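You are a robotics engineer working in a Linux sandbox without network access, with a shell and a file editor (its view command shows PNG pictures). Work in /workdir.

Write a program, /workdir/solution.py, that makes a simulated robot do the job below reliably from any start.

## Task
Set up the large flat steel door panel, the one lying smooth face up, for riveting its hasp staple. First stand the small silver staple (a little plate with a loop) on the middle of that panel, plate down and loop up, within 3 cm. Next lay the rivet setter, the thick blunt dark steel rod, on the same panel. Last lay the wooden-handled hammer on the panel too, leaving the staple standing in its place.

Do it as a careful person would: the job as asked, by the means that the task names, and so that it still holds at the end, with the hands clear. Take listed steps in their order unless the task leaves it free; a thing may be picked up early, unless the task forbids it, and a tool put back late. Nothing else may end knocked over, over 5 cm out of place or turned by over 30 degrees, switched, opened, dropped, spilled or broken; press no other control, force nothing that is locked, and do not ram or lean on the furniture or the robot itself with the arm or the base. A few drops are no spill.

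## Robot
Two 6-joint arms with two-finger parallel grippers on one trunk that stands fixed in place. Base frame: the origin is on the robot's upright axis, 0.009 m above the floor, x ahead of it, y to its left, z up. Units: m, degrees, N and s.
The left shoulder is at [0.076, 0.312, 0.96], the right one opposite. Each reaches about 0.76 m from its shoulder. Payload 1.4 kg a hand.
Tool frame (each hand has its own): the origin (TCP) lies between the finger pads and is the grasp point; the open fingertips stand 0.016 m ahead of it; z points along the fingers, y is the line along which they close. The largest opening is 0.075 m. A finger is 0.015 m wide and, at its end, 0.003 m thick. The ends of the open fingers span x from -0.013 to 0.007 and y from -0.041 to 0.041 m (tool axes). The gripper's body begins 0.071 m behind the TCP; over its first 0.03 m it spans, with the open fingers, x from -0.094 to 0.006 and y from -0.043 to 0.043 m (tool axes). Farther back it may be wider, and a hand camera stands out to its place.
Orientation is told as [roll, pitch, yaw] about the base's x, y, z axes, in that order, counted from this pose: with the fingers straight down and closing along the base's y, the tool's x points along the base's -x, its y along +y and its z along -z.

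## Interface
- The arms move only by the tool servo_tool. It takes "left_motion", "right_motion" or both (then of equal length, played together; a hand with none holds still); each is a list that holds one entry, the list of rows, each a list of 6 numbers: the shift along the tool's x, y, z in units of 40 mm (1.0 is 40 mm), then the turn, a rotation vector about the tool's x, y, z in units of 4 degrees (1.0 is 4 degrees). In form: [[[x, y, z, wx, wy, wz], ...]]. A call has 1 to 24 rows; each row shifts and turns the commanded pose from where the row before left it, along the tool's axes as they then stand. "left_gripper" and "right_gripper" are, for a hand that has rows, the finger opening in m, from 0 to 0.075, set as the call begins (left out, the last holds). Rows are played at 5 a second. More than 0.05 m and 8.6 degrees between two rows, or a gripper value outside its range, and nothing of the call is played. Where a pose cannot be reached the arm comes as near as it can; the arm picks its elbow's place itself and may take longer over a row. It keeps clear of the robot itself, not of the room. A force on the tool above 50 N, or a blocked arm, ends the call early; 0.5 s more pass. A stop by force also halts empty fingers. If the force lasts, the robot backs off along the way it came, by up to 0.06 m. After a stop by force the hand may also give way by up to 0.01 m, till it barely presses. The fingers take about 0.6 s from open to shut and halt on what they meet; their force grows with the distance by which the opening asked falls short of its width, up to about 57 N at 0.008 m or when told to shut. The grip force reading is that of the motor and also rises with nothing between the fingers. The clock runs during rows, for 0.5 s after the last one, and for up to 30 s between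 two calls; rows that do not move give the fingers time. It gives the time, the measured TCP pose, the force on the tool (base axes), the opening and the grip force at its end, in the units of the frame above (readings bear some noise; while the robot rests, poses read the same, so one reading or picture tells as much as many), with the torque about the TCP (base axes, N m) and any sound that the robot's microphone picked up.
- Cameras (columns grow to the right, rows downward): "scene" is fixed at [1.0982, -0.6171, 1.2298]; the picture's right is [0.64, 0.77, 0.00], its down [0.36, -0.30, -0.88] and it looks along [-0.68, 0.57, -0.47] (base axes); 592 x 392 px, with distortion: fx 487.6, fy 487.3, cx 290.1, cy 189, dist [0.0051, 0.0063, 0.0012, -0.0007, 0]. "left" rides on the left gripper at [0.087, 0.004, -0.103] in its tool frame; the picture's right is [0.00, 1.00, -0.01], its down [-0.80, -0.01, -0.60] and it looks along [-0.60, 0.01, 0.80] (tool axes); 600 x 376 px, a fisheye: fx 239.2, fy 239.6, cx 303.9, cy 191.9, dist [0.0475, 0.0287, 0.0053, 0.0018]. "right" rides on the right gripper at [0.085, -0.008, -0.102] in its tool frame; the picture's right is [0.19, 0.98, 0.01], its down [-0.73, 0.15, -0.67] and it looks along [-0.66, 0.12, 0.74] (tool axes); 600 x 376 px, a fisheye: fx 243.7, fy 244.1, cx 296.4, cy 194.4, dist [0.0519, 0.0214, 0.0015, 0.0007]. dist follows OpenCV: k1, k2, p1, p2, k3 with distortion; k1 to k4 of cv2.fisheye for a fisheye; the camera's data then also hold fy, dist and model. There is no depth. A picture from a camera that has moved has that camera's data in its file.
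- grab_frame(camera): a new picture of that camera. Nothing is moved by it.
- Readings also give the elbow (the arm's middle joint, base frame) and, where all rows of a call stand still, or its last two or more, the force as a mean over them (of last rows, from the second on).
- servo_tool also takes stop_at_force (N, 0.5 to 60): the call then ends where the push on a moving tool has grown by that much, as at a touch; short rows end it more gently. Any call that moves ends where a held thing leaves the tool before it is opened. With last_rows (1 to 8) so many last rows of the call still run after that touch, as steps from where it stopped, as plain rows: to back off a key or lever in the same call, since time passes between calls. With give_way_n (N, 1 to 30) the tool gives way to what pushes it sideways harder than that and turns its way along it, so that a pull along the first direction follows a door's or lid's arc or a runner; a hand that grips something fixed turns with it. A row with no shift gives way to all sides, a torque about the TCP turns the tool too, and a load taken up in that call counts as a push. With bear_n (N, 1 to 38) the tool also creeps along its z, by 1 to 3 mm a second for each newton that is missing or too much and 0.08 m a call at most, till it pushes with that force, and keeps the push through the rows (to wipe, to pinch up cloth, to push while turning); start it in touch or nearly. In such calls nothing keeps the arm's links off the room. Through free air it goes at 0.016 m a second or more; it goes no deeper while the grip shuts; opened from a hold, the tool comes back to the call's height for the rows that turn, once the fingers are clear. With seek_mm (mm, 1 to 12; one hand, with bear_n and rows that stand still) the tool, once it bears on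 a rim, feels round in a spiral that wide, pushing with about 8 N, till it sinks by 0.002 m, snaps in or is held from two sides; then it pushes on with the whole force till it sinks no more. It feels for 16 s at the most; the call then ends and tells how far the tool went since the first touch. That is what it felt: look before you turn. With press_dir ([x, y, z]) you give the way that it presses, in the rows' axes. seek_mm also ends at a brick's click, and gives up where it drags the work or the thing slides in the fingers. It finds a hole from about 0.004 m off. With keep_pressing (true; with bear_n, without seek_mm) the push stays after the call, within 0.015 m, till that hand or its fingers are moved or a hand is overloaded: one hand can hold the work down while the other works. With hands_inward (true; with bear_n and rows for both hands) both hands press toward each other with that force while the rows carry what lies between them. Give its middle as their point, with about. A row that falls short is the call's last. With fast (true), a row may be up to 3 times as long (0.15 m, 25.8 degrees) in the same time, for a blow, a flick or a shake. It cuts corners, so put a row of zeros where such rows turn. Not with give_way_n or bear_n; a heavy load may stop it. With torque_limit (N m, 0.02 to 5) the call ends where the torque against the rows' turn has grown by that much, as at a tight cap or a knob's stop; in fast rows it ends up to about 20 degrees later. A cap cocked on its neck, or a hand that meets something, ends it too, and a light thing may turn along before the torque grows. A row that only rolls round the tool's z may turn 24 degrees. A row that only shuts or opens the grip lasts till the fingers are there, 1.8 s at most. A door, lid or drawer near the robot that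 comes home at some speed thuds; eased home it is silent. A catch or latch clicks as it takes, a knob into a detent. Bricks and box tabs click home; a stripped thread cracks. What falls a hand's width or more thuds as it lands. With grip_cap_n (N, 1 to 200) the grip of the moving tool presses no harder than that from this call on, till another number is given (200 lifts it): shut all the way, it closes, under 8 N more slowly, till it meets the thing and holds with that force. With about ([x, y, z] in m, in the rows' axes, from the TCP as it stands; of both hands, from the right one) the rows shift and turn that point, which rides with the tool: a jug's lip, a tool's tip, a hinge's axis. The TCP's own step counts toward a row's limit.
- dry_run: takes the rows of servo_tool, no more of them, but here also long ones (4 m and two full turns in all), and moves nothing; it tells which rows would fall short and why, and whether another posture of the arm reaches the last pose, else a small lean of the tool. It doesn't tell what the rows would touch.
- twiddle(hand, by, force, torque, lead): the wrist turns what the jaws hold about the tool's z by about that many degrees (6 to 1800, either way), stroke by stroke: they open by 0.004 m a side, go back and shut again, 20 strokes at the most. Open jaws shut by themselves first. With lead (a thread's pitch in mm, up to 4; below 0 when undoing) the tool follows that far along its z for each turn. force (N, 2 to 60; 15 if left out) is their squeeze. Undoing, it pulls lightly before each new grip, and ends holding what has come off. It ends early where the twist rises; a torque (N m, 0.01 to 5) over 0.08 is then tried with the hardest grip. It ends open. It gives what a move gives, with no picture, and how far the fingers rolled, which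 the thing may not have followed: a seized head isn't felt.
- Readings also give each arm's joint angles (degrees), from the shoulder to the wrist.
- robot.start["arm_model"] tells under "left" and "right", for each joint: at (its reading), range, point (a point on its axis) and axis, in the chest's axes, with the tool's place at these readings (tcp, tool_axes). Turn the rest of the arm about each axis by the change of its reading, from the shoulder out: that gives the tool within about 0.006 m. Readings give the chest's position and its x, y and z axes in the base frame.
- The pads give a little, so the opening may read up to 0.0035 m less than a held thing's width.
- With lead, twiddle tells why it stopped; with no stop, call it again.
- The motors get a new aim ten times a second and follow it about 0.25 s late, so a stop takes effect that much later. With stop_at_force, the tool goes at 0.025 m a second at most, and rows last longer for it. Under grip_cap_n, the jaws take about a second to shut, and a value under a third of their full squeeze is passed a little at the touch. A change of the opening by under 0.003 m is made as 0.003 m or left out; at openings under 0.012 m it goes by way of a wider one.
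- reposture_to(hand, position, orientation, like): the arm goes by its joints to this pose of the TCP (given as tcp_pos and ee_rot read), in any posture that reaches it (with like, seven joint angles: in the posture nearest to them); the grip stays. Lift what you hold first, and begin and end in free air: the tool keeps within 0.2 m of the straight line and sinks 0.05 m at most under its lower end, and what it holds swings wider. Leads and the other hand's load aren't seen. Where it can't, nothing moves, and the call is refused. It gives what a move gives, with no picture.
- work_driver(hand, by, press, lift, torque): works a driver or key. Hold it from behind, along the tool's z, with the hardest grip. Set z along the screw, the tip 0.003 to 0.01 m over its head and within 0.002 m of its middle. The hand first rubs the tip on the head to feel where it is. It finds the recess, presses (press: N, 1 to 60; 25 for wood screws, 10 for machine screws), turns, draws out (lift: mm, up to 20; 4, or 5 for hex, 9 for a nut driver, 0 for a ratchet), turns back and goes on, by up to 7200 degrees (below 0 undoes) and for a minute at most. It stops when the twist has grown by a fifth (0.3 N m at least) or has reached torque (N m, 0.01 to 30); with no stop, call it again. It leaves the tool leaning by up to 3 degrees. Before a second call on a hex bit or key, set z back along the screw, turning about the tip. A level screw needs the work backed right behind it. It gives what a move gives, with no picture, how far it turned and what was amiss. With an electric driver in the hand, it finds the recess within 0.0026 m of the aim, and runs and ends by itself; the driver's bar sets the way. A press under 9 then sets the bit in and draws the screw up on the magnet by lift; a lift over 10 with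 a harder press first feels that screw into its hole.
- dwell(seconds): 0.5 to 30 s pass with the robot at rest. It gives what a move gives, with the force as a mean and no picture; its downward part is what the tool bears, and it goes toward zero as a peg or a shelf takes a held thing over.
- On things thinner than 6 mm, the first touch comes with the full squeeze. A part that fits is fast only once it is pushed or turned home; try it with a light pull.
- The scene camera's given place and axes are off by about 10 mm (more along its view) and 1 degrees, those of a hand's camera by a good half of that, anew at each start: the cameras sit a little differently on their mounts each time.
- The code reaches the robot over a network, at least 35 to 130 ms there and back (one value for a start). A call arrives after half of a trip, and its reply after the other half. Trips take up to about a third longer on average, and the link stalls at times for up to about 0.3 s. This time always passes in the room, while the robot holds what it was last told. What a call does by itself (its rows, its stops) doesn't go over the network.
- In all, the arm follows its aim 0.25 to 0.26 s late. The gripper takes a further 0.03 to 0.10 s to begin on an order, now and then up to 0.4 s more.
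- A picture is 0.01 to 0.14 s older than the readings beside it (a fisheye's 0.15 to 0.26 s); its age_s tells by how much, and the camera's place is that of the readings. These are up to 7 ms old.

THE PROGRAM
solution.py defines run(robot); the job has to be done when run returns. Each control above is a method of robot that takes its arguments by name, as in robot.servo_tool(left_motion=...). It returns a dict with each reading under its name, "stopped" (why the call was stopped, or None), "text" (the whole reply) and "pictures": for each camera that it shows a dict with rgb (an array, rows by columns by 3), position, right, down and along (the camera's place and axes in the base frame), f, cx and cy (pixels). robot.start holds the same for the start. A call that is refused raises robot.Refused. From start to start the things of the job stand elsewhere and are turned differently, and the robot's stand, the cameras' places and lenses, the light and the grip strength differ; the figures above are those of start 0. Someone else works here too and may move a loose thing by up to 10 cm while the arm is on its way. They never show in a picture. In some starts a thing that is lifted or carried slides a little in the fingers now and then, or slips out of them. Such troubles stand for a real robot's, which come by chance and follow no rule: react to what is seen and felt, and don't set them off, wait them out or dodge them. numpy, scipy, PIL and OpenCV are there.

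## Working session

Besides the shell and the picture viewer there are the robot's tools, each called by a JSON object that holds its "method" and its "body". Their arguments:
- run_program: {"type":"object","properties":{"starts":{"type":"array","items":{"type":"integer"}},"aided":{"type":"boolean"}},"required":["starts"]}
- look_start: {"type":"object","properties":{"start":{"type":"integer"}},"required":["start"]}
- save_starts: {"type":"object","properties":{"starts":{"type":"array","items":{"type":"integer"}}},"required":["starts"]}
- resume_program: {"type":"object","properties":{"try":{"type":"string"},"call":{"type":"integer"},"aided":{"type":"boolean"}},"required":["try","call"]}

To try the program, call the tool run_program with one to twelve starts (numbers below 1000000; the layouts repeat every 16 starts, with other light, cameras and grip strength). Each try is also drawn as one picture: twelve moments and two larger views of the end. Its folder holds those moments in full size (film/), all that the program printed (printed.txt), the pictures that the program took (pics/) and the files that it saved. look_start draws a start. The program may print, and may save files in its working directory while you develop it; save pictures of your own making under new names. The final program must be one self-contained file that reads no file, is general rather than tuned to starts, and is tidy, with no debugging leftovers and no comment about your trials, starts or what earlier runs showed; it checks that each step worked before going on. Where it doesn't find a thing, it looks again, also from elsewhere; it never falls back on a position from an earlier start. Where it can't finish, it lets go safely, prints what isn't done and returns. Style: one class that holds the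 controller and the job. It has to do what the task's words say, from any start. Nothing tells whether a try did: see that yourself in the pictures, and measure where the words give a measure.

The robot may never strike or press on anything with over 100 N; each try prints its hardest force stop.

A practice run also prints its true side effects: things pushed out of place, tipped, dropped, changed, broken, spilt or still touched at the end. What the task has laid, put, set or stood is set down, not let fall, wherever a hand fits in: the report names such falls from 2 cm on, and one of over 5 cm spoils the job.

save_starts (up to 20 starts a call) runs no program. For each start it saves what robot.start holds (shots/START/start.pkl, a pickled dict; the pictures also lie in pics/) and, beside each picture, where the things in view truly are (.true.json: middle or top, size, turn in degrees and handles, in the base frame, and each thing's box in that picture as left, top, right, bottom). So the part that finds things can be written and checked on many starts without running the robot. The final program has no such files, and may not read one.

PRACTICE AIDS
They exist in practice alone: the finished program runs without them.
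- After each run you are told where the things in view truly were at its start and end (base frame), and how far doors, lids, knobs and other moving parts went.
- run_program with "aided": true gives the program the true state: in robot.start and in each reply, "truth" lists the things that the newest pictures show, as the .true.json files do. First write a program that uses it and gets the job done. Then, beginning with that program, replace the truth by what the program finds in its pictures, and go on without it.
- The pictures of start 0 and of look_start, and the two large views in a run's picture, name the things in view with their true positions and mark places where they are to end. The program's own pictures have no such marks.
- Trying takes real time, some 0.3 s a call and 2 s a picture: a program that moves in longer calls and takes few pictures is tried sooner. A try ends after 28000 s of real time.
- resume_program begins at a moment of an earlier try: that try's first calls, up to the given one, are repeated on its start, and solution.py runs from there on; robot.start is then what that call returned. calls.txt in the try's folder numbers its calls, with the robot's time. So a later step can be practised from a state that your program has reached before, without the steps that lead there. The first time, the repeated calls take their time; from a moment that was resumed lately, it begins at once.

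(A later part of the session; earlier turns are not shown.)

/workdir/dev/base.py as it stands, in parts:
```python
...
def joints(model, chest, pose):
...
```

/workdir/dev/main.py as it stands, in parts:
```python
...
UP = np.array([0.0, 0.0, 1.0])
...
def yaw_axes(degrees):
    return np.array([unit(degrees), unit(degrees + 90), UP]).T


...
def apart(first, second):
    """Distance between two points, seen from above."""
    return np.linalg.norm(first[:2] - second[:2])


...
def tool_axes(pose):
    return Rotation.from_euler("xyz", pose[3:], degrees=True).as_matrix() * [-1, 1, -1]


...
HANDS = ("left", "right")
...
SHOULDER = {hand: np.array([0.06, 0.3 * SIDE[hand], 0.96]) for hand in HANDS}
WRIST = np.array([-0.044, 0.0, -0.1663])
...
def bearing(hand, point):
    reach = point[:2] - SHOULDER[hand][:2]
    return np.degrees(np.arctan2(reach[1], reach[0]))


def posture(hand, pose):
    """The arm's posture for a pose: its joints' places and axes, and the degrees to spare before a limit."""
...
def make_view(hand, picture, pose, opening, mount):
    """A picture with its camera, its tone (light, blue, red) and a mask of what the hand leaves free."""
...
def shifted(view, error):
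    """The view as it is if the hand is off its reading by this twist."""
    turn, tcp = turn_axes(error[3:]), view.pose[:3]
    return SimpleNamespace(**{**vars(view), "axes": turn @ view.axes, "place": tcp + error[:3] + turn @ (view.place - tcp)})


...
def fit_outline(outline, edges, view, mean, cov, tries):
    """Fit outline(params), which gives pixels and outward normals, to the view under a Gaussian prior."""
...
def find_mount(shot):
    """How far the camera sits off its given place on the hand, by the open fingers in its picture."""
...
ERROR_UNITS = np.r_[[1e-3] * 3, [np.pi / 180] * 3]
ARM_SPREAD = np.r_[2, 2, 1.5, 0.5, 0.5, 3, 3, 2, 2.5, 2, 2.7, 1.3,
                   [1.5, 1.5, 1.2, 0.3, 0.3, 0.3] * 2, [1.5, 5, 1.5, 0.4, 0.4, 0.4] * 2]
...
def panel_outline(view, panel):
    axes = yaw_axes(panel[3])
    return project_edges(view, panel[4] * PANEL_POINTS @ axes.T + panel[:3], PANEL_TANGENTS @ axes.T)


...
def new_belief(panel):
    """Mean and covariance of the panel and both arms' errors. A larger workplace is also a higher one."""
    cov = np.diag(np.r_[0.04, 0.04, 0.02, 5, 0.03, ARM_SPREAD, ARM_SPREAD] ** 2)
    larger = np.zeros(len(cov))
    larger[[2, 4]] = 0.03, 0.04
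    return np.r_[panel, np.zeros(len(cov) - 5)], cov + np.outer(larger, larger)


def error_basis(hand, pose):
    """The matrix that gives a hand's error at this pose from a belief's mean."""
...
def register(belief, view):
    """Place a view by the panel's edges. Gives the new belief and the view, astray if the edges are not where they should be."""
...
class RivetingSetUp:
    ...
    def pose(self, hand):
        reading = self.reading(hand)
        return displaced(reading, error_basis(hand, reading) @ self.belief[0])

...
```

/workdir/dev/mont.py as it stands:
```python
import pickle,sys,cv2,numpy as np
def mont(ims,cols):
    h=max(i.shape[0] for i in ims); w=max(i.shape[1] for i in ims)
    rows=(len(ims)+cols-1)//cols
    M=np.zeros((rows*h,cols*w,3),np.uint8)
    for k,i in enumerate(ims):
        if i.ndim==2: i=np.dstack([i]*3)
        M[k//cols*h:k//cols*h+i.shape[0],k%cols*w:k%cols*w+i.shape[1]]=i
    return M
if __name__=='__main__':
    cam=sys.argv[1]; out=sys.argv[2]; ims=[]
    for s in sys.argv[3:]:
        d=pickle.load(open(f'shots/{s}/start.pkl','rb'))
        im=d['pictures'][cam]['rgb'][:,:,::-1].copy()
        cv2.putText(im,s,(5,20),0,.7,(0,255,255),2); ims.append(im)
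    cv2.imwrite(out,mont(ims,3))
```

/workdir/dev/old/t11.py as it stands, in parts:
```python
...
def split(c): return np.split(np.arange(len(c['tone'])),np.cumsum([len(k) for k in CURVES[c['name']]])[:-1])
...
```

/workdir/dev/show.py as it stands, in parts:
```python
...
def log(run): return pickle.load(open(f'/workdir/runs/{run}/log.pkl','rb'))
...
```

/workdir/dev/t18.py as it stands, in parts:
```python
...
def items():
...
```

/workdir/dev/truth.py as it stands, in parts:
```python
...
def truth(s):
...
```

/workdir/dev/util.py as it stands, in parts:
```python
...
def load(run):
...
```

View /workdir/dev/a.png

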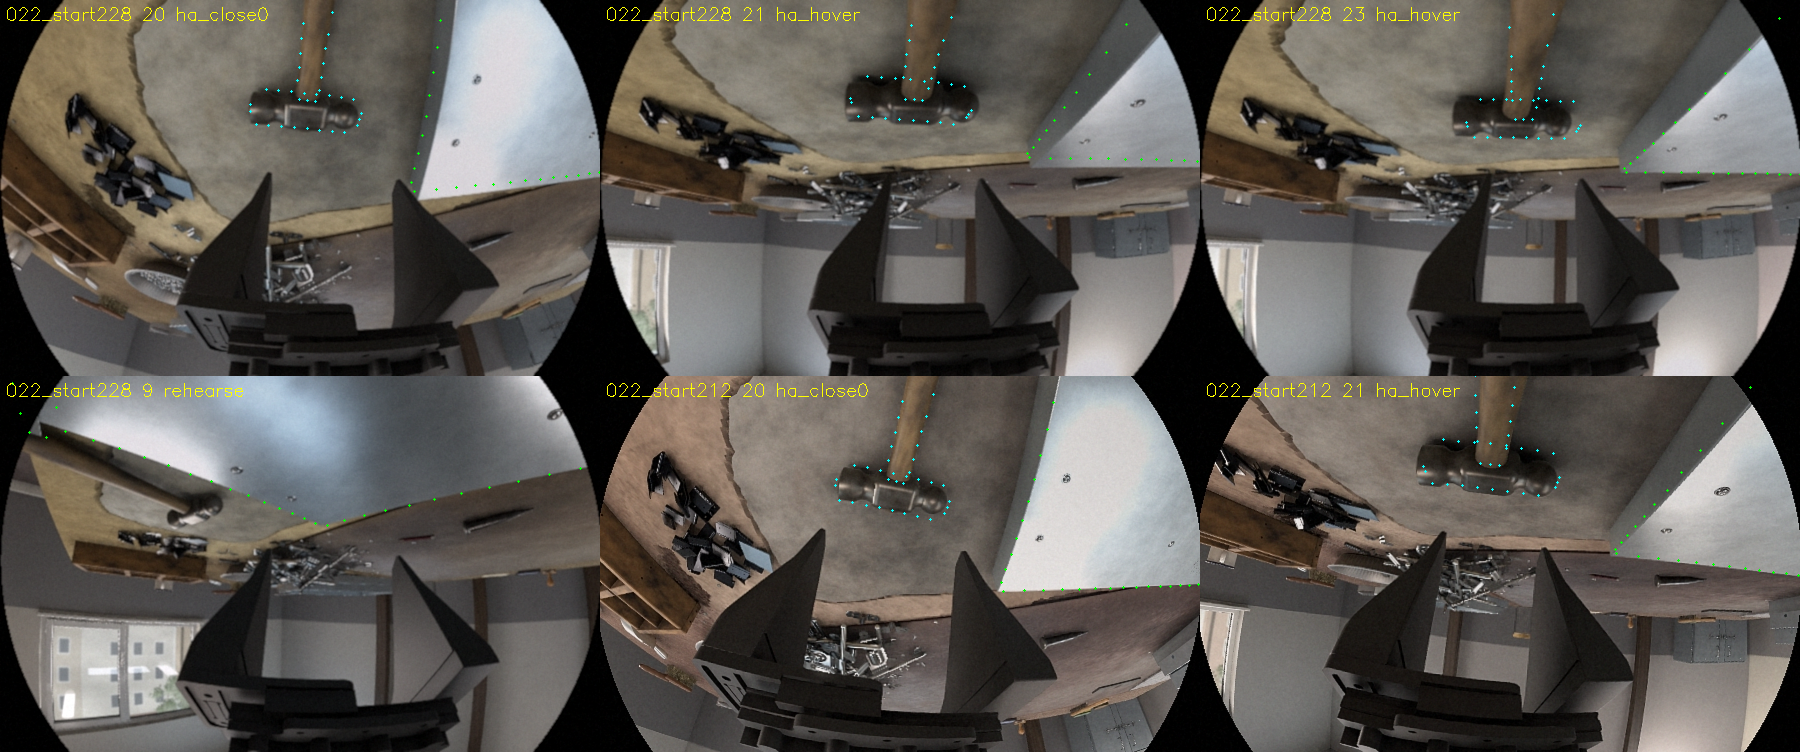

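```bash
cd /workdir/dev; cat truth.py; sed -n 1,60p util.py; ls ../runs | tr '\n' ' '; python - <<'E'
import pickle,numpy as np
s=pickle.load(open('../shots/0/start.pkl','rb'))
for j in s['arm_model']['right']['joints'] if 'joints' in s['arm_model']['right'] else [s['arm_model']['right']]: print(j)
E
```

```text
import json,pickle,glob,sys,os
def truth(s):
    T={}
    for c in ('scene','left','right'):
        f=f'/workdir/shots/{s}/pics/000_{c}.true.json'
        if os.path.exists(f):
            for t in json.load(open(f))['things']:
                d=T.setdefault(t['name'],{})
                for k,v in t.items():
                    if k!='box': d.setdefault(k,v)
                d['box_'+c]=t.get('box')
    return T
if __name__=='__main__':
  for s in sys.argv[1:]:
    d=pickle.load(open(f'shots/{s}/start.pkl','rb'))
    print('==',s,d['left_tcp_pos'],d['right_tcp_pos'],d['pictures']['scene']['position'])
    for n,t in sorted(truth(s).items()):
        if 'disc' in n: continue
        print('  ',n[:14],*[v for k,v in t.items() if k!='name' and not k.startswith('box')])
import pickle,glob,time,sys,os
from mont import mont
from vis3 import *
np.set_printoptions(precision=3,suppress=True,linewidth=170)
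RUNS=sorted(os.path.basename(os.path.dirname(f)) for f in glob.glob('/workdir/runs/00[45]_*/log.pkl'))
def lpose(l): h=l['cam']; s=l['state']; return np.r_[s[h+'_tcp_pos'],s[h+'_ee_rot']]
def load(run):
    L=[l for l in pickle.load(open(f'/workdir/runs/{run}/log.pkl','rb')) if l['cam']!='scene']
    fn=f'/workdir/runs/{run}/mount.pkl'
    if not os.path.exists(fn):
        M={}
        for h in HANDS:
            F=[find_mount(l['pic'],lpose(l),l['state'][h+'_gripper_width']) for l in L if l['cam']==h and l['state'][h+'_gripper_width']>.055]
            M[h]=np.median([f.params for f in F],0); print(run,h,M[h]*1e3,np.std([f.params for f in F if f.match>.7],0)*1e3)
        pickle.dump(M,open(fn,'wb'))
    M=pickle.load(open(fn,'rb'))
    for l in L: l['mount']=M[l['cam']]
    return L
def lview(l):
    h=l['cam']; s=l['state']
    v=make_view(l['pic'],np.r_[s[h+'_tcp_pos'],s[h+'_ee_rot']],s[h+'_gripper_width'],l['mount']); v.hand=h; return v
def tpanel(l):
    P=l['truth']['steel cabinet door panel']; return np.array([*P['centre'][:2],P['foot_top_z'][1],P['yaw'],P['size'][0]/.491])
def bgr(v,mask=False):
    im=v.rgb[:,:,::-1].astype(np.uint8).copy()
    if mask: cv2.drawContours(im,cv2.findContours((v.free>.5).astype(np.uint8),cv2.RETR_LIST,1)[0],-1,(255,0,255),1)
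    return im
def dots(im,px,col=(0,0,255),r=1):
    for p in px:
        if np.all(np.abs(p)<5000): cv2.circle(im,tuple(np.round(p).astype(int).tolist()),r,col,-1)
def label(im,t): cv2.putText(im,t,(4,14),0,.5,(0,255,255),1); return im
def tthing(l,name):
    k=tpanel(l)[4]
    if name=='staple': t=l['truth']['hasp staple']; return np.r_[t['centre'][:2],t['yaw']]
    if name=='setter': t=l['truth']['rivet snap']; return np.r_[t['centre'][:2],t['yaw']+80]
    t=l['truth']['ball-pein hammer']; return np.r_[t['centre'][:2]+.119*k*unit(t['yaw'])[:2],t['yaw']]
def placed(run):
    L=load(run); P=pickle.load(open('/workdir/dev/placed.pkl','rb'))[run]; V=[]
    for l,p in zip(L,P):
        v=None
        if p: v=lview(l); v.place,v.axes,v.panel=p
        V.append(v)
    return L,V
def data(pat='*'):
    for f in sorted(glob.glob(f'/workdir/dev/data/{pat}.pkl')): yield from pickle.load(open(f,'rb'))
def dview(d):
    v=make_view(d['pic'],d['pose'],d['opening'],d['mount']); v.hand=d['hand']
    if d['placed']: v.place,v.axes,v.panel=d['placed']
    return v
def outline(v,th,P,n=9): return np.vstack([silhouette(c*P[4],th.axes,v.place-th.origin)[0] for p in PARTS[th.name][:n] for c in p[0]])+th.origin
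003_start0 004_start0 004_start6 005_start17 005_start18 005_start19 005_start20 005_start21 005_start23 005_start24 005_start25 005_start26 005_start27 006_start19 007_start1 007_start10 007_start12 007_start13 007_start14 007_start15 007_start2 007_start22 007_start38 007_start8 009_start200 009_start201 010_start201 010_start202 010_start203 011_start200 011_start201 011_start202 011_start214 012_start208 012_start209 012_start210 012_start211 012_start212 012_start213 013_start212 014_start0 015_start212 015_start215 015_start219 015_start220 015_start221 015_start222 015_start223 016_start222 017_start19 017_start200 017_start213 018_start0 018_start1 018_start10 018_start12 018_start6 018_start8 019_start10 019_start6 019_start8 020_start224 020_start225 020_start226 020_start227 020_start228 020_start229 020_start230 020_start231 020_start232 020_start233 020_start234 020_start235 021_start228 022_start212 022_start227 022_start228 022_start230 {'at': [33.49, 19.93, 0.0, 81.45, 78.43, 89.52, 33.21], 'range': [[-148.0, 173.0], [-88.0, 118.0], [0.0, 0.0], [2.0, 175.0], [-88.0, 88.0], [2.0, 178.0], [-118.0, 118.0]], 'point': [[0.06, -0.3, -0.0409], [0.0767, -0.2889, 0.0], [0.0767, -0.2889, 0.0], [0.1517, -0.2393, 0.2482], [0.3619, -0.1002, 0.2587], [0.3951, -0.0783, 0.1848], [0.3621, -0.0998, 0.1494]], 'axis': [[0.0, 0.0, 1.0], [-0.5518, 0.8339, 0.0], [0.0, 0.0, 0.0], [-0.5518, 0.8339, 0.0], [-0.5518, 0.8339, 0.0], [-0.8339, -0.5518, -0.0034], [-0.0018, 0.0089, -1.0]], 'slides': [False, False, False, False, False, False, False], 'tcp': [0.3178, -0.0988, 0.0185], 'tool_axes': [[-1.0, -0.0049, 0.0018], [-0.0049, 1.0, 0.0089], [-0.0018, 0.0089, -1.0]]}
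```

```bash
cd /workdir/dev; python - <<'E'
from truth import *
for s in (4,20,100,116,6,22): print(s,{k:v for k,v in truth(s)['steel cabinet door panel'].items() if not k.startswith('box')})
E
cat > t24.py <<'E'
# per-view linearised measurements of the hand's error against the true panel
import glob,sys,os
from show import *
from truth import truth
np.set_printoptions(suppress=True,precision=2,linewidth=200)
def tpanel(s):
    P=truth(s%16)['steel cabinet door panel']; return np.array([*P['centre'][:2],P['foot_top_z'][1],P['yaw'],P['size'][0]/.491])
def views(run):
    L=log(run)
    if 'state' in L[0]:
        L=[dict(l,pose=np.r_[l['state'][l['cam']+'_tcp_pos'],l['state'][l['cam']+'_ee_rot']],opening=l['state'][l['cam']+'_gripper_width']) for l in L if l['cam']!='scene']
        f=f'../runs/{run}/mount.pkl'
        if not os.path.exists(f): return
        mount=pickle.load(open(f,'rb'))
    else: mount={l['cam']:l['mount'] for l in L if 'mount' in l}
    for l in L: yield l,make_view(l['cam'],l['pic'],l['pose'],l['opening'],mount[l['cam']])
if __name__=='__main__':
  runs=[f.split('/')[2] for f in sorted(glob.glob('../runs/*/log.pkl'))][int(sys.argv[1])::2]
  os.makedirs('meas',exist_ok=True)
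  for run in runs:
    if os.path.exists(f'meas/{run}.pkl') or run in('009_start201','018_start10'): continue
    s=int(run.split('start')[1]); P=tpanel(s); m,c=new_belief(P); c[:5]=0; c[:,:5]=0; c[:5,:5]=np.diag([1e-3,1e-3,1e-3,.4,.003])**2
    V=[(l,v) for l,v in views(run) if v.opening>.045 or v.opening<.003 or .0255<v.opening<.0265 and 'hover' in l['tag']]
    if 'truth' in (V[0][0] if V else {}):
        V=[(l,v) for l,v in V if 'steel cabinet door panel' not in l['truth'] or np.abs(np.array(l['truth']['steel cabinet door panel']['centre'][:2])-P[:2]).max()<.0016]
    b=(m,c); out=[]
    for l,v in V: b,_=register(b,v)
    for i,(l,v) in enumerate(V):
        x0=np.r_[b[0][:5],error_basis(v.hand,v.pose)@b[0]]; C=np.diag(np.r_[1e-3,1e-3,1e-3,.3,.003,np.array([6,6,6,1,1,1])*ERROR_UNITS]**2)
        f=fit_outline(lambda p: panel_outline(shifted(v,p[5:]),p[:5]),panel_edges,v,x0,C,200)
        if f.seen>=30 and f.match>.76 and v.place[2]-P[2]>.06:
            S=np.sqrt(np.diag(C)); I=np.linalg.inv(f.cov/np.outer(S,S)); eta=I@((f.params-x0)/S); w,U=np.linalg.eigh(I-np.eye(11)); ok=w>.02
            A=(U[:,ok]*np.sqrt(w[ok])).T/S; y=(U[:,ok].T@eta)/np.sqrt(w[ok])+A@(x0-np.r_[P,np.zeros(6)])
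            out.append(dict(i=i,tag=l['tag'],hand=v.hand,pose=v.pose,A=A,y=y,fit=f.params,cov=f.cov,seen=f.seen,P=P))
    pickle.dump(out,open(f'meas/{run}.pkl','wb')); print(run,len(V),len(out),flush=True)
E
export OMP_NUM_THREADS=1; (python t24.py 0 > t24a.txt 2>&1 & python t24.py 1 > t24b.txt 2>&1; wait); cat t24a.txt t24b.txt | tr '\n' ';' | cut -c1-3000
```

```text
4 {'name': 'steel cabinet door panel', 'centre': [0.495, 0.003, 0.756], 'size': [0.503, 0.301, 0.031], 'yaw': -83.0, 'tilt': 0, 'foot_top_z': [0.741, 0.772]}
20 {'name': 'steel cabinet door panel', 'centre': [0.495, 0.003, 0.756], 'size': [0.503, 0.301, 0.031], 'yaw': -83.0, 'tilt': 0, 'foot_top_z': [0.741, 0.772]}
100 {'name': 'steel cabinet door panel', 'centre': [0.495, 0.003, 0.756], 'size': [0.503, 0.301, 0.031], 'yaw': -83.0, 'tilt': 0, 'foot_top_z': [0.741, 0.772]}
116 {'name': 'steel cabinet door panel', 'centre': [0.495, 0.003, 0.756], 'size': [0.503, 0.301, 0.031], 'yaw': -83.0, 'tilt': 0, 'foot_top_z': [0.741, 0.772]}
6 {'name': 'steel cabinet door panel', 'centre': [0.652, -0.042, 0.843], 'size': [0.555, 0.332, 0.034], 'yaw': -85.0, 'tilt': 0, 'foot_top_z': [0.826, 0.86]}
22 {'name': 'steel cabinet door panel', 'centre': [0.652, -0.042, 0.843], 'size': [0.555, 0.332, 0.034], 'yaw': -85.0, 'tilt': 0, 'foot_top_z': [0.826, 0.86]}
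003_start0 0 0;004_start6 25 16;005_start18 20 19;005_start20 24 23;005_start23 16 11;005_start25 25 23;Traceback (most recent call last):;  File "/workdir/dev/t24.py", line 22, in <module>;    s=int(run.split('start')[1]); P=tpanel(s); m,c=new_belief(P); c[:5]=0; c[:,:5]=0; c[:5,:5]=np.diag([1e-3,1e-3,1e-3,.4,.003])**2;                                    ~~~~~~^^^;  File "/workdir/dev/t24.py", line 7, in tpanel;    P=truth(s%16)['steel cabinet door panel']; return np.array([*P['centre'][:2],P['foot_top_z'][1],P['yaw'],P['size'][0]/.491]);      ~~~~~~~~~~~^^^^^^^^^^^^^^^^^^^^^^^^^^^^;KeyError: 'steel cabinet door panel';004_start0 22 21;005_start17 20 17;005_start19 19 19;005_start21 25 22;005_start24 14 11;005_start26 25 19;006_start19 0 0;007_start10 0 0;007_start13 0 0;007_start15 0 0;007_start22 0 0;007_start8 0 0;010_start202 34 31;011_start200 26 22;011_start202 30 24;012_start208 28 28;012_start210 28 28;012_start212 35 26;015_start212 32 29;Traceback (most recent call last):;  File "/workdir/dev/t24.py", line 22, in <module>;    s=int(run.split('start')[1]); P=tpanel(s); m,c=new_belief(P); c[:5]=0; c[:,:5]=0; c[:5,:5]=np.diag([1e-3,1e-3,1e-3,.4,.003])**2;                                    ~~~~~~^^^;  File "/workdir/dev/t24.py", line 7, in tpanel;    P=truth(s%16)['steel cabinet door panel']; return np.array([*P['centre'][:2],P['foot_top_z'][1],P['yaw'],P['size'][0]/.491]);      ~~~~~~~~~~~^^^^^^^^^^^^^^^^^^^^^^^^^^^^;KeyError: 'steel cabinet door panel';
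```

```bash
cd /workdir/dev; python - <<'E'
s=open('t24.py').read()
s=s.replace("P=truth(s%16)['steel cabinet door panel']; return","n='steel cabinet door panel'; P=next((truth(q)[n] for q in range(s%16,120,16) if n in truth(q)),None) or next(l['truth'][n] for l in log('005_start27') if n in l['truth'] and s%16==11); return")
s=s.replace("""        if not os.path.exists(f): return
""","""        if not os.path.exists(f): pickle.dump({h:max([find_mount((h,l['pic'],l['pose'],l['opening'])) for l in [l for l in L if l['cam']==h and l['opening']>.055][:4]],key=lambda f:f.match).params for h in HANDS},open(f,'wb'))
""")
open('t24.py','w').write(s)
E
rm meas/00[367]_*; export OMP_NUM_THREADS=1; (python t24.py 0 > t24a.txt 2>&1 & python t24.py 1 > t24b.txt 2>&1; wait); cat t24a.txt t24b.txt | tr '\n' ';' | cut -c1-3000; python -c "
from t24 import *
for s in range(16): P=tpanel(s); print(s,P,round(P[2]/P[4],4))"
```

```text
003_start0 10 10;005_start27 20 17;007_start1 39 38;007_start12 45 44;007_start14 40 35;007_start2 43 40;007_start38 36 32;009_start200 25 13;010_start201 34 34;010_start203 35 35;011_start201 25 25;011_start214 29 29;012_start209 27 25;012_start211 30 29;012_start213 26 26;015_start215 27 23;015_start220 27 25;015_start222 23 23;017_start19 34 33;017_start213 25 25;018_start1 19 19;018_start12 26 26;018_start8 27 23;019_start6 27 23;020_start224 25 25;020_start226 24 23;020_start228 37 37;020_start230 43 38;020_start232 24 23;020_start234 24 21;022_start212 28 27;022_start228 30 30;006_start19 42 39;007_start10 39 33;007_start13 43 37;007_start15 46 39;007_start22 29 26;007_start8 41 35;015_start219 26 25;015_start221 25 24;015_start223 29 28;017_start200 29 28;018_start0 23 22;018_start6 81 71;019_start10 21 19;019_start8 21 19;020_start225 24 23;020_start227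 28 28;020_start229 24 24;020_start231 24 22;020_start233 26 24;020_start235 25 23;022_start227 26 26;022_start230 44 38;
0 [  0.54   0.01   0.74 -90.     1.  ] 0.743
1 [  0.54   0.01   0.78 -86.     1.02] 0.761
2 [  0.5    0.07   0.78 -86.     1.03] 0.7564
3 [  0.48   0.04   0.79 -86.     1.05] 0.7503
4 [  0.49   0.     0.77 -83.     1.02] 0.7536
5 [   0.53   -0.07    0.83 -102.      1.11] 0.7459
6 [  0.65  -0.04   0.86 -85.     1.13] 0.7608
7 [  0.53   0.04   0.79 -84.     1.05] 0.7551
8 [  0.49  -0.08   0.89 -98.     1.16] 0.7605
9 [  0.48  -0.07   0.85 -97.     1.13] 0.7542
10 [0.55 0.01 0.87 4.   1.14] 0.7602
11 [  0.51  -0.02   0.85 -88.     1.12] 0.7578
12 [  0.51   0.04   0.79 -87.     1.04] 0.7611
13 [  0.52   0.05   0.77 -85.     1.01] 0.7552
14 [  0.47   0.03   0.77 -87.     1.01] 0.7613
15 [  0.55   0.     0.84 -86.     1.12] 0.7495
```

```bash
cd /workdir/dev; cat > t25.py <<'E'
import glob,pickle
from main import *
np.set_printoptions(suppress=True,precision=1,linewidth=220)
D={}
for f in sorted(glob.glob('meas/*.pkl')): D.setdefault(int(f.split('start')[1][:-4]),[]).extend(dict(d,run=f[5:-4]) for d in pickle.load(open(f,'rb')))
def chain(hand,pose):
    a=posture(hand,pose); ax=tool_axes(pose)
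    pts=np.vstack([SHOULDER[hand],a.joints,a.joints[3]]); axes=np.vstack([UP,a.axes,ax[:,2]])
    J=np.hstack([np.cross(axes,pose[:3]-pts),axes]).T
    def tq(p,n): return np.array([np.cross(p-pts[i],-UP)@axes[i]*(i<n) for i in range(6)])
    T=9.81*(1.0*tq((pts[1]+pts[2])/2,2)+1.0*tq((pts[2]+pts[3])/2,3)+.4*tq(pts[4],4)+.9*tq(pose[:3]+ax@[-.04,0,-.11],6))
    return J,T
if __name__=='__main__':
  import sys
  for s in map(int,sys.argv[1:]):
    for h in HANDS:
        print(s,h)
        R=[]
        for d in D[s]:
            if d['hand']==h and d['seen']>115:
                e=d['fit'][5:]; J,T=chain(h,d['pose']); pl=yaw_axes(bearing(h,d['pose'][:3]+tool_axes(d['pose'])@WRIST))
                R.append((T[1],d['tag'][:8].ljust(8),'r%3.0f z%4.0f'%(apart(d['pose'],SHOULDER[h])*100,d['pose'][2]*100),np.r_[e[:3]@pl,e[3:]@pl]/ERROR_UNITS,'dq',np.degrees(np.linalg.solve(J,e)),'T',T[1:5]))
        for r in sorted(R,key=lambda r:r[0])[::max(1,len(R)//9)]: print(*r[1:])
E
python t25.py 228 201 6
```

```text
228 left
P        r 30 z 105 [-3.7 -4.   3.4 -1.5 -3.3 -1.8] dq [ 0.1 -3.9  3.7 -3.3 -1.8  1.5] T [ 5.3  4.6  0.3 -0. ]
P        r 30 z 105 [-3.9 -3.   3.5 -1.5 -3.3 -1.9] dq [ 0.3 -3.9  3.7 -3.3 -1.9  1.8] T [ 5.3  4.6  0.3 -0. ]
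S        r 37 z  96 [ 2.   5.4  2.4 -2.1 -3.9 -1.4] dq [ 1.4 -4.   4.9 -4.9 -2.   2.8] T [ 8.4  4.4 -0.1 -0. ]
S        r 37 z  96 [ 1.3  5.2  2.4 -2.1 -3.9 -1.3] dq [ 1.4 -4.2  5.3 -5.1 -2.   2.7] T [ 8.4  4.4 -0.1 -0. ]
S        r 40 z  99 [-0.8  2.2  4.8 -1.6 -3.7 -1.7] dq [ 0.8 -4.8  6.4 -5.4 -1.9  2.3] T [ 8.6  4.5  0.2 -0. ]
S        r 40 z  99 [-1.2  2.   4.6 -1.6 -3.7 -1.6] dq [ 0.8 -4.9  6.7 -5.5 -1.9  2.2] T [ 8.6  4.5  0.2 -0. ]
228 right
P        r 31 z 105 [-3.9 -5.1 -0.7 -2.2  6.5  1.4] dq [ 0.3  5.4 -6.2  7.2 -1.9 -1.6] T [5.4 4.5 0.3 0. ]
P        r 31 z 105 [-4.1 -4.  -0.8 -2.1  6.5  1.3] dq [ 0.5  5.3 -6.2  7.2 -1.9 -1.2] T [5.4 4.5 0.3 0. ]
S        r 36 z  97 [-6.8  5.7  2.3 -1.7  5.3  1.8] dq [ 1.7  3.9 -5.7  7.2 -1.7 -0.3] T [ 7.6  4.6  0.1 -0. ]
S        r 36 z  97 [-6.4  5.9  2.1 -1.7  5.4  1.9] dq [ 1.7  4.  -5.9  7.3 -1.6 -0.4] T [ 7.6  4.6  0.1 -0. ]
201 left
P        r 30 z 105 [ 0.6 -1.1  2.2  0.3 -2.7  5. ] dq [-0.4 -2.2  2.  -1.9  1.5 -5.3] T [ 5.2  4.6  0.3 -0. ]
P        r 30 z 105 [-0.1 -2.4  2.4  0.4 -2.7  5.2] dq [-0.6 -2.3  2.1 -1.8  1.6 -5.7] T [ 5.2  4.6  0.3 -0. ]
S        r 32 z 103 [-0.7  0.6  1.   0.4 -2.3  5.1] dq [ 0.3 -2.5  2.8 -2.8  0.9 -4.8] T [6.4 4.4 0.1 0. ]
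201 right
P        r 30 z 105 [-2.7 -1.4 -1.2 -0.6  1.8 -1.6] dq [ 0.   1.1 -1.1  2.  -0.9  1.5] T [5.3 4.5 0.3 0. ]
P        r 30 z 105 [-3.4 -1.5 -0.9 -0.6  1.8 -1.5] dq [ 0.1  1.  -1.   2.  -0.9  1.4] T [5.3 4.5 0.3 0. ]
S        r 35 z 105 [-4.1  3.3  1.3  0.1  1.5 -1.6] dq [ 0.5  0.7 -1.4  1.9 -0.3  2. ] T [ 6.7  4.4  0.2 -0. ]
6 left
P        r 31 z 105 [-8.1  4.5 -1.2 -2.3  3.4  4.3] dq [ 2.2  1.5 -1.6  3.8 -1.8 -2.6] T [ 5.4  4.6  0.3 -0. ]
C        r 28 z 100 [-3.6 -5.1  2.4 -1.8  3.8  4.6] dq [ 0.6  3.  -3.6  4.3 -1.7 -4.2] T [ 5.5  4.5  0.  -0. ]
P        r 41 z 105 [-5.4  4.5 -3.7 -2.9  3.5  3.3] dq [ 1.8  2.7 -3.8  5.  -2.1 -2.5] T [ 7.4  4.7  0.5 -0.1]
P        r 41 z 105 [-7.5  3.8 -3.4 -3.   3.4  3.5] dq [ 1.7  2.2 -3.1  4.8 -2.1 -2.8] T [ 7.4  4.7  0.5 -0.1]
S        r 43 z 107 [-8.  -0.2 -4.8 -3.   3.9  3.6] dq [ 1.   3.1 -4.7  5.5 -1.8 -3.5] T [8.1 4.4 0.5 0. ]
S        r 43 z 107 [-8.6  5.8 -4.1 -2.9  3.4  3.7] dq [ 1.8  2.7 -4.4  5.6 -2.  -2.9] T [ 8.2  4.4  0.5 -0.1]
S        r 43 z 108 [-8.5  5.9 -3.8 -2.9  3.4  3.7] dq [ 1.8  3.1 -5.2  6.  -2.  -2.9] T [ 8.2  4.3  0.5 -0.1]
S        r 46 z 109 [-8.7  6.1 -6.6 -3.3  3.2  3.2] dq [ 1.8  2.7 -4.4  5.7 -2.1 -3. ] T [ 8.3  4.5  0.7 -0.1]
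S        r 46 z 109 [-8.4  6.2 -7.  -3.3  3.3  3.2] dq [ 1.8  2.8 -4.5  5.8 -2.1 -3. ] T [ 8.3  4.5  0.7 -0.1]
se_high0 r 47 z 106 [-8.7  4.3 -6.9 -3.2  3.9  3.5] dq [ 1.5  2.9 -4.5  5.7 -1.8 -3.3] T [ 8.7  4.7  0.7 -0. ]
6 right
A        r 30 z 105 [-3.   1.1  0.5  3.4  1.3 -0.7] dq [-1.7  0.6 -0.8  1.5  3.5 -0.2] T [5.3 4.6 0.3 0. ]
S        r 40 z 110 [0.1 4.  2.4 4.  1.8 0.2] dq [-1.2  2.6 -4.3  3.4  4.2  0.1] T [ 7.   4.3  0.5 -0.2]
S        r 37 z 104 [-2.4  2.3  1.   3.8  1.2 -0.5] dq [-1.4  1.  -2.   2.2  3.9 -0. ] T [7.3 4.5 0.3 0. ]
P        r 40 z 105 [-4.1  0.2 -0.8  3.6  1.3  0. ] dq [-1.6  0.4 -0.7  1.6  3.9 -0.2] T [7.3 4.7 0.5 0.1]
S        r 42 z 109 [0.1 3.2 2.1 3.9 1.8 0.3] dq [-1.3  2.9 -5.1  3.9  4.2  0. ] T [ 7.5  4.4  0.5 -0.1]
S        r 42 z 107 [-1.  -0.7 -1.   4.   1.4 -0. ] dq [-1.8  1.7 -2.7  2.4  4.3 -0.1] T [ 7.8  4.5  0.5 -0. ]
S        r 41 z 106 [-4.4 -0.9  0.3  3.6  1.2 -0.2] dq [-1.7  0.5 -1.3  1.9  3.9 -0.2] T [7.9 4.5 0.4 0.1]
S        r 42 z 107 [-1.1  1.2 -0.6  3.9  1.4  0.2] dq [-1.5  1.8 -3.   2.6  4.2 -0.1] T [ 8.   4.5  0.5 -0. ]
S        r 43 z 107 [-1.1  1.7 -1.2  3.9  1.3 -0.1] dq [-1.4  1.6 -2.7  2.3  4.1  0.2] T [ 8.   4.4  0.5 -0. ]
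S        r 42 z 106 [-0.7 -0.8 -1.4  4.   1.5 -0.2] dq [-1.8  1.9 -3.   2.6  4.3 -0.1] T [ 8.   4.5  0.5 -0. ]
S        r 45 z 108 [-4.9 -1.1 -0.9  3.4  1.3  0.4] dq [-1.6  0.5 -1.2  2.1  4.  -0.1] T [8.2 4.6 0.7 0.1]
S        r 45 z 108 [-2.3 -1.1 -1.2  3.7  1.3  0.6] dq [-1.7  1.3 -2.3  2.3  4.4 -0.2] T [ 8.3  4.5  0.7 -0. ]
```

```bash
cd /workdir/dev; cat > t26.py <<'E'
from t25 import *
import sys
from scipy.linalg import cho_factor,cho_solve
RAD=np.pi/180
def blocks(h,pose):
    ax=tool_axes(pose); pl=yaw_axes(bearing(h,pose[:3]+ax@WRIST)); J,T=chain(h,pose); reach=pose[:3]-SHOULDER[h]; fing=pl.T@ax[:,2]
    P=block_diag(pl,pl)*ERROR_UNITS
    c=pose[:3]-SHOULDER[h]-[.4,0,-.05]
    return dict(tool=block_diag(ax,ax)*ERROR_UNITS,plane=P,base=np.eye(6)*ERROR_UNITS,joint=J*RAD,flex=J[:,1:5]*RAD*T[1:5]/[8,4,1,1],
      r=P*(reach@pl[:,0]-.45)/.15,z=P*(reach[2]+.05)/.12,lean=P*(fing[0]-.3)/.25,side=P*fing[1]/.25,bear=P*np.arctan2(pl[1,0],pl[0,0])/.5,
      grad=np.vstack([np.kron(c/.15,np.eye(3))*1e-3,np.zeros((3,9))]))
G=[]
for s,V in D.items():
    for h in HANDS:
        r0=max({d['run'] for d in V}); v=[d for d in V if d['hand']==h and d['run']==r0]; v=(v+[d for d in V if d['hand']==h and d['run']!=r0 and d['i']>7])[:26]
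        for d in v: d['B']=blocks(h,d['pose'])
        if len(v)>5: G.append((s,h,v))
PC=np.diag([5e-4,5e-4,5e-4,.3,.002])**2
def mats(v,names,noise):
    X=np.vstack([d['A'][:,5:]@np.hstack([d['B'][n] for n in names]) for d in v]); Pn=np.vstack([d['A'][:,:5] for d in v])
    N=[d['A'][:,5:]@np.hstack([d['B'][n] for n in noise]) for d in v]
    return X,Pn@PC@Pn.T,N,np.concatenate([d['y'] for d in v])
def fit(names,full=(),noise=('plane',),mean=True,its=120,S0=None,N0=None):
    M=[mats(v,names,noise) for _,_,v in G]; sz=[G[0][2][0]['B'][n].shape[1] for n in names]; n=sum(sz); o=np.cumsum([0]+sz)
    mask=np.eye(n,dtype=bool); idx=[i for k,nm in enumerate(names) if nm in full for i in range(o[k],o[k+1])]; mask[np.ix_(idx,idx)]=True
    S=np.eye(n)*2. if S0 is None else S0; sn=np.tile([1,1,1,.05,.05,.05],len(noise))*np.repeat([.03 if x=='joint' else 1 for x in noise],6) if N0 is None else N0; mu=np.zeros(n); diag=np.ones(n,bool); diag[idx]=False
    for it in range(its):
        aa=np.zeros((n,n)); gg=np.zeros((n,n)); g1=np.zeros(n); na=0; ng=0; ll=0
        for X,C0,N,y in M:
            Nb=block_diag(*N); C=X@S@X.T+C0+(Nb*np.tile(sn,len(N)))@Nb.T+np.eye(len(y)); cf=cho_factor(C); r=y-X@mu; al=cho_solve(cf,r)
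            ll+=-.5*r@al-np.log(np.diag(cf[0])).sum(); a=X.T@al; aa+=np.outer(a,a); g1+=a; gg+=X.T@cho_solve(cf,X)
            na=na+((Nb.T@al)**2).reshape(len(N),-1).sum(0); ng=ng+(Nb*cho_solve(cf,Nb)).sum(0).reshape(len(N),-1).sum(0)
        if it==its-1: break
        Sn=(S+S@(aa-gg)@S/len(M))*mask; d=np.where(diag)[0]; Sn[d,d]=S[d,d]*(aa[d,d]/(gg[d,d]+1e-12))**.5; S=Sn; sn=sn*(na/ng)**.5
        if mean: mu=mu+np.linalg.solve(gg+np.eye(n)/1.5**2,g1-mu/1.5**2)
    return SimpleNamespace(names=names,noise=noise,S=S,sn=sn,mu=mu,ll=ll,o=o)
def posterior(m,v):
    X,C0,N,y=mats(v,m.names,m.noise); Nb=block_diag(*N); C=X@m.S@X.T+C0+(Nb*np.tile(m.sn,len(N)))@Nb.T+np.eye(len(y)); K=np.linalg.solve(C,X@m.S).T
    return m.mu+K@(y-X@m.mu),m.S-K@X@m.S,C,y-X@m.mu
def prune(m):
    k=0
    for _,_,v in G:
        while True:
            _,_,C,r=posterior(m,v); Ci=np.linalg.inv(C); al=Ci@r; o=np.cumsum([0]+[len(d['y']) for d in v])
            chi=[al[a:b]@np.linalg.solve(Ci[a:b,a:b],al[a:b]) for a,b in zip(o,o[1:])]
            if max(chi)<24: break
            v.pop(int(np.argmax(chi))); k+=1
    print('pruned',k,'of',sum(len(g[2]) for g in G))
def test(m):
    R=[]
    for s,h,v in G:
        th,*_=posterior(m,[d for d in v if d['i']<8] or v[:1])
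        for d in v:
            if d['i']>=8 and d['pose'][2]-d['P'][2]<.11:
                e=np.hstack([d['B'][n] for n in m.names])@th; A=d['A'][:,5:]@d['B']['plane']; Cp=np.diag([10,10,10,1,1,1.])**2
                R.append(Cp@A.T@np.linalg.solve(A@Cp@A.T+np.eye(len(A))+d['A'][:,:5]@PC@d['A'][:,:5].T,d['y']-d['A'][:,5:]@e))
    R=np.array(R); return np.sqrt((R**2).mean(0)),R.mean(0)[:3]
def report(m,verbose=True):
    np.set_printoptions(precision=2); print(m.names,m.noise,'ll %.0f'%m.ll,'pred',*test(m),flush=True)
    if verbose:
        for k,nm in enumerate(m.names): print('   ',nm.ljust(6),'sd',np.sqrt(np.diag(m.S))[m.o[k]:m.o[k+1]],'mean',m.mu[m.o[k]:m.o[k+1]])
        print('    noise',np.sqrt(m.sn))
CUR=('tool','plane','r','z','lean','side')
def cur(): return fit(CUR,its=1,S0=np.diag(ARM_SPREAD**2),N0=np.array([1.5]*3+[.25]*3)**2)
prune(cur())
if __name__=='__main__':
    report(cur(),False)
    report(fit(CUR,its=30))
    m=fit(('joint','flex','tool','base'),full=('joint',),noise=('plane','joint'),its=80); report(m); print(m.S[:6,:6])
    m=fit(('joint','flex','base','bear','grad')+CUR,full=('joint',),noise=('plane','joint'),its=80); report(m); print(m.S[:6,:6])
E
OMP_NUM_THREADS=1 python t26.py
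```

```text
pruned 12 of 1585
('tool', 'plane', 'r', 'z', 'lean', 'side') ('plane',) ll -12869 pred [2.99 3.15 3.37 0.33 0.27 0.27] [-1.09  0.02 -1.15]
('tool', 'plane', 'r', 'z', 'lean', 'side') ('plane',) ll -11644 pred [2.68 2.68 2.65 0.3  0.22 0.28] [-0.2   0.08 -0.63]
    tool   sd [1.3  1.05 0.49 0.28 0.43 2.51] mean [-0.55 -0.12 -3.26 -0.05 -0.65  0.79]
    plane  sd [2.96 1.09 1.64 1.37 2.19 0.53] mean [-2.18  0.51 -3.51 -0.38  1.29  1.09]
    r      sd [2.21 1.6  1.18 0.18 0.01 0.16] mean [-1.15 -0.39 -0.89  0.09  0.14  0.02]
    z      sd [0.68 0.27 0.21 0.02 0.04 0.04] mean [ 0.11  0.03 -0.34 -0.03 -0.01  0.01]
    lean   sd [0.42 1.73 1.62 0.24 0.04 0.37] mean [ 0.54 -0.19 -1.42 -0.22  0.14 -0.07]
    side   sd [1.24 2.82 0.63 0.01 0.19 0.01] mean [-0.75  0.37  0.39 -0.14 -0.36 -0.02]
    noise [1.06 2.   1.14 0.16 0.09 0.06]
('joint', 'flex', 'tool', 'base') ('plane', 'joint') ll -9658 pred [2.3  2.09 1.53 0.18 0.24 0.29] [-0.7  -0.38 -0.14]
    joint  sd [0.6  0.75 1.13 2.29 1.49 2.4 ] mean [-0.07  0.11 -0.64  1.07  0.04 -0.12]
    flex   sd [0.01 0.   0.13 1.69] mean [0.11 0.48 0.34 1.31]
    tool   sd [1.03 0.01 0.07 0.3  0.32 1.07] mean [-0.54  0.13 -1.91 -0.05  0.19 -0.22]
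    base   sd [6.24 0.37 0.01 0.33 0.27 0.61] mean [ 2.66  0.85 -0.17 -0.13 -0.98  0.04]
    noise [1.2  0.02 0.34 0.   0.   0.   0.15 0.08 0.02 0.01 0.   0.  ]
[[ 0.36  0.08 -0.14 -0.19 -0.84 -0.48]
 [ 0.08  0.57 -0.84  1.42 -0.28 -0.44]
 [-0.14 -0.84  1.28 -1.92  0.48  0.71]
 [-0.19  1.42 -1.92  5.25  0.14 -0.46]
 [-0.84 -0.28  0.48  0.14  2.22  0.14]
 [-0.48 -0.44  0.71 -0.46  0.14  5.77]]
('joint', 'flex', 'base', 'bear', 'grad', 'tool', 'plane', 'r', 'z', 'lean', 'side') ('plane', 'joint') ll -8858 pred [2.02 1.92 1.39 0.17 0.2  0.26] [-0.08 -0.06 -0.03]
    joint  sd [0.58 0.75 1.05 2.33 1.46 2.39] mean [-0.05 -0.05 -0.75  1.    0.17  0.27]
    flex   sd [0.   0.   0.   0.53] mean [0.59 0.11 0.63 1.28]
    base   sd [6.04 0.5  0.   0.21 0.   0.02] mean [ 0.67 -0.29  0.6   0.1  -1.99  0.56]
    bear   sd [0.52 0.14 0.03 0.14 0.   0.  ] mean [ 1.14 -0.51  0.1   0.51  0.11 -0.05]
    grad   sd [1.14 0.63 0.54 0.07 0.39 0.35 1.55 0.69 0.  ] mean [-1.86  0.01  2.43 -0.53 -1.    0.11 -2.82 -0.32 -0.14]
    tool   sd [0.   0.05 0.   0.27 0.32 0.64] mean [-1.1  -0.44 -0.37 -0.03  0.11  0.61]
    plane  sd [0.   0.01 0.   0.02 0.17 0.02] mean [-0.17  0.62  0.6  -0.66  1.15  0.56]
    r      sd [0.02 0.11 0.82 0.01 0.   0.13] mean [ 1.3  -0.12  0.6   0.02 -0.13 -0.01]
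    z      sd [0.02 0.28 0.   0.   0.   0.  ] mean [ 2.24  0.56 -0.17 -0.04 -0.05  0.  ]
    lean   sd [0.33 0.26 0.03 0.02 0.   0.  ] mean [-0.36 -0.05 -0.76 -0.28 -0.09 -0.11]
    side   sd [0.7  0.4  0.14 0.   0.07 0.  ] mean [-0.37 -0.78  0.41 -0.02 -0.22 -0.09]
    noise [0.52 0.01 0.01 0.   0.   0.   0.14 0.05 0.07 0.01 0.   0.  ]
[[ 0.33  0.02 -0.05 -0.18 -0.8  -0.38]
 [ 0.02  0.56 -0.78  1.58 -0.17 -0.37]
 [-0.05 -0.78  1.11 -2.08  0.27  0.55]
 [-0.18  1.58 -2.08  5.41  0.12 -0.71]
 [-0.8  -0.17  0.27  0.12  2.13  0.04]
 [-0.38 -0.37  0.55 -0.71  0.04  5.73]]
```

```bash
cd /workdir/dev; python - <<'E'
s=open('t26.py').read()
s=s.replace("    return dict(tool=","""    a=posture(h,pose); side=a.axes[0]
    def link(p,d):
        d=d/np.linalg.norm(d); F=np.array([d,side,np.cross(d,side)]); return np.block([[F.T*1e-3,np.cross(F,pose[:3]-p).T*RAD],[np.zeros((3,3)),F.T*RAD]])
    j=a.joints; E=np.eye(3)
    return dict(l1=link(j[0],pl[:,0]),l2=link(j[0],j[1]-j[0]),l3=link(j[1],j[2]-j[1]),l4=link(j[2],j[3]-j[2]),sh=np.block([[E*1e-3,np.cross(E,pose[:3]-SHOULDER[h]).T*RAD],[0*E,E*RAD]]),tool=""")
open('t26.py','w').write(s)
E
cat > t27.py <<'E'
from t26 import *
m=fit(('joint','flex','tool','sh'),full=('joint',),noise=('plane','joint'),its=40); prune(m)
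T={(s,h):posterior(m,v)[0] for s,h,v in G}
X=np.array([[s,T[s,'left'][16],T[s,'right'][16]] for s in D if (s,'left') in T and (s,'right') in T]); print(np.corrcoef(X[:,1:].T)[0,1]); print(X[np.argsort(X[:,0]%16)].round().astype(int).T)
m=fit(('joint','flex','tool','sh'),full=('joint',),noise=('plane','joint'),its=60); report(m)
m=fit(('joint','flex','tool','sh','l1','l2','l3','l4'),full=('joint',),noise=('plane','joint'),its=80); report(m); print(m.S[:6,:6])
E
OMP_NUM_THREADS=1 python t27.py
```

```text
pruned 12 of 1585
pruned 29 of 1556
-0.5604978516379718
[[  0 208 224   1 209  17 225   2 210 226  18  19 227 211 212  20 228  21 229 213 214  38  22   6 230 231 215   8 200 232  25 201 233  26 234 202  10  27 203 219 235 220  12  13 221  14 222  15 223]
 [ -4  -4  -4   3   3   4   3   7   7   7   8  -2  -2  -2 -11 -13 -11  -7  -8  -7   7   4   6   5   4 -11 -10  -5  -6  -6  -9  -8  -8   6   6   7   7   9   9   8   8   6   4   7   8   7   7  -1   4]
 [  5   6   6   0   1   2   1  -6  -5  -4  -6   8   8   7  14  18  10   4   5   4   7   5   6   5   6   0   0  10  11   9   6   6   7   2   2   1   2   7   4   7   6  -6  -6   0   2   0   1   4   4]]
('joint', 'flex', 'tool', 'sh') ('plane', 'joint') ll -8754 pred [2.21 1.96 1.57 0.19 0.19 0.26] [-0.96 -0.37 -0.56]
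    joint  sd [0.59 0.85 1.32 2.37 1.47 2.39] mean [ 0.01  0.53 -0.39  0.58 -0.01 -0.14]
    flex   sd [0.01 0.   0.11 1.31] mean [0.32 0.26 0.25 1.46]
    tool   sd [0.73 0.21 0.76 0.32 0.36 1.05] mean [ 0.04  0.03 -3.44 -0.02 -0.06 -0.16]
    sh     sd [6.4  0.05 0.01 0.22 0.16 0.01] mean [ 1.44  0.53 -2.03 -0.05 -0.82  0.01]
    noise [0.69 0.02 0.06 0.   0.   0.   0.14 0.05 0.05 0.01 0.   0.  ]
('joint', 'flex', 'tool', 'sh', 'l1', 'l2', 'l3', 'l4') ('plane', 'joint') ll -8454 pred [1.92 1.85 1.48 0.19 0.21 0.25] [-0.2  -0.   -0.24]
    joint  sd [0.57 0.86 1.38 2.39 1.48 2.42] mean [-0.03  0.26 -0.29  0.25  0.15  0.04]
    flex   sd [0.   0.   0.03 1.13] mean [0.26 0.26 0.23 1.88]
    tool   sd [0.25 0.08 0.72 0.3  0.35 0.74] mean [-0.86  0.15 -1.26  0.04  0.04 -0.07]
    sh     sd [6.61 0.63 0.02 0.22 0.15 0.  ] mean [ 2.83  0.11 -0.71 -0.01 -0.86 -0.03]
    l1     sd [1.62 0.01 0.02 0.05 0.   0.  ] mean [-1.49 -0.08 -0.71 -0.2   0.26 -0.  ]
    l2     sd [1.01 0.01 0.   0.06 0.   0.12] mean [-1.88 -0.08 -0.12  0.05  0.26  0.01]
    l3     sd [0.06 0.01 0.   0.05 0.   0.04] mean [-0.4  -0.08  0.12 -0.01 -0.29  0.08]
    l4     sd [0.4  0.01 0.06 0.25 0.27 0.  ] mean [-2.32 -0.08 -0.6  -0.21  0.25  0.04]
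    noise [0.4  0.   0.01 0.   0.   0.   0.13 0.03 0.08 0.01 0.   0.  ]
[[ 0.32  0.01 -0.11 -0.11 -0.8  -0.37]
 [ 0.01  0.75 -1.17  1.81 -0.1  -0.55]
 [-0.11 -1.17  1.9  -2.57  0.4   0.88]
 [-0.11  1.81 -2.57  5.7   0.09 -0.88]
 [-0.8  -0.1   0.4   0.09  2.18 -0.03]
 [-0.37 -0.55  0.88 -0.88 -0.03  5.84]]
```

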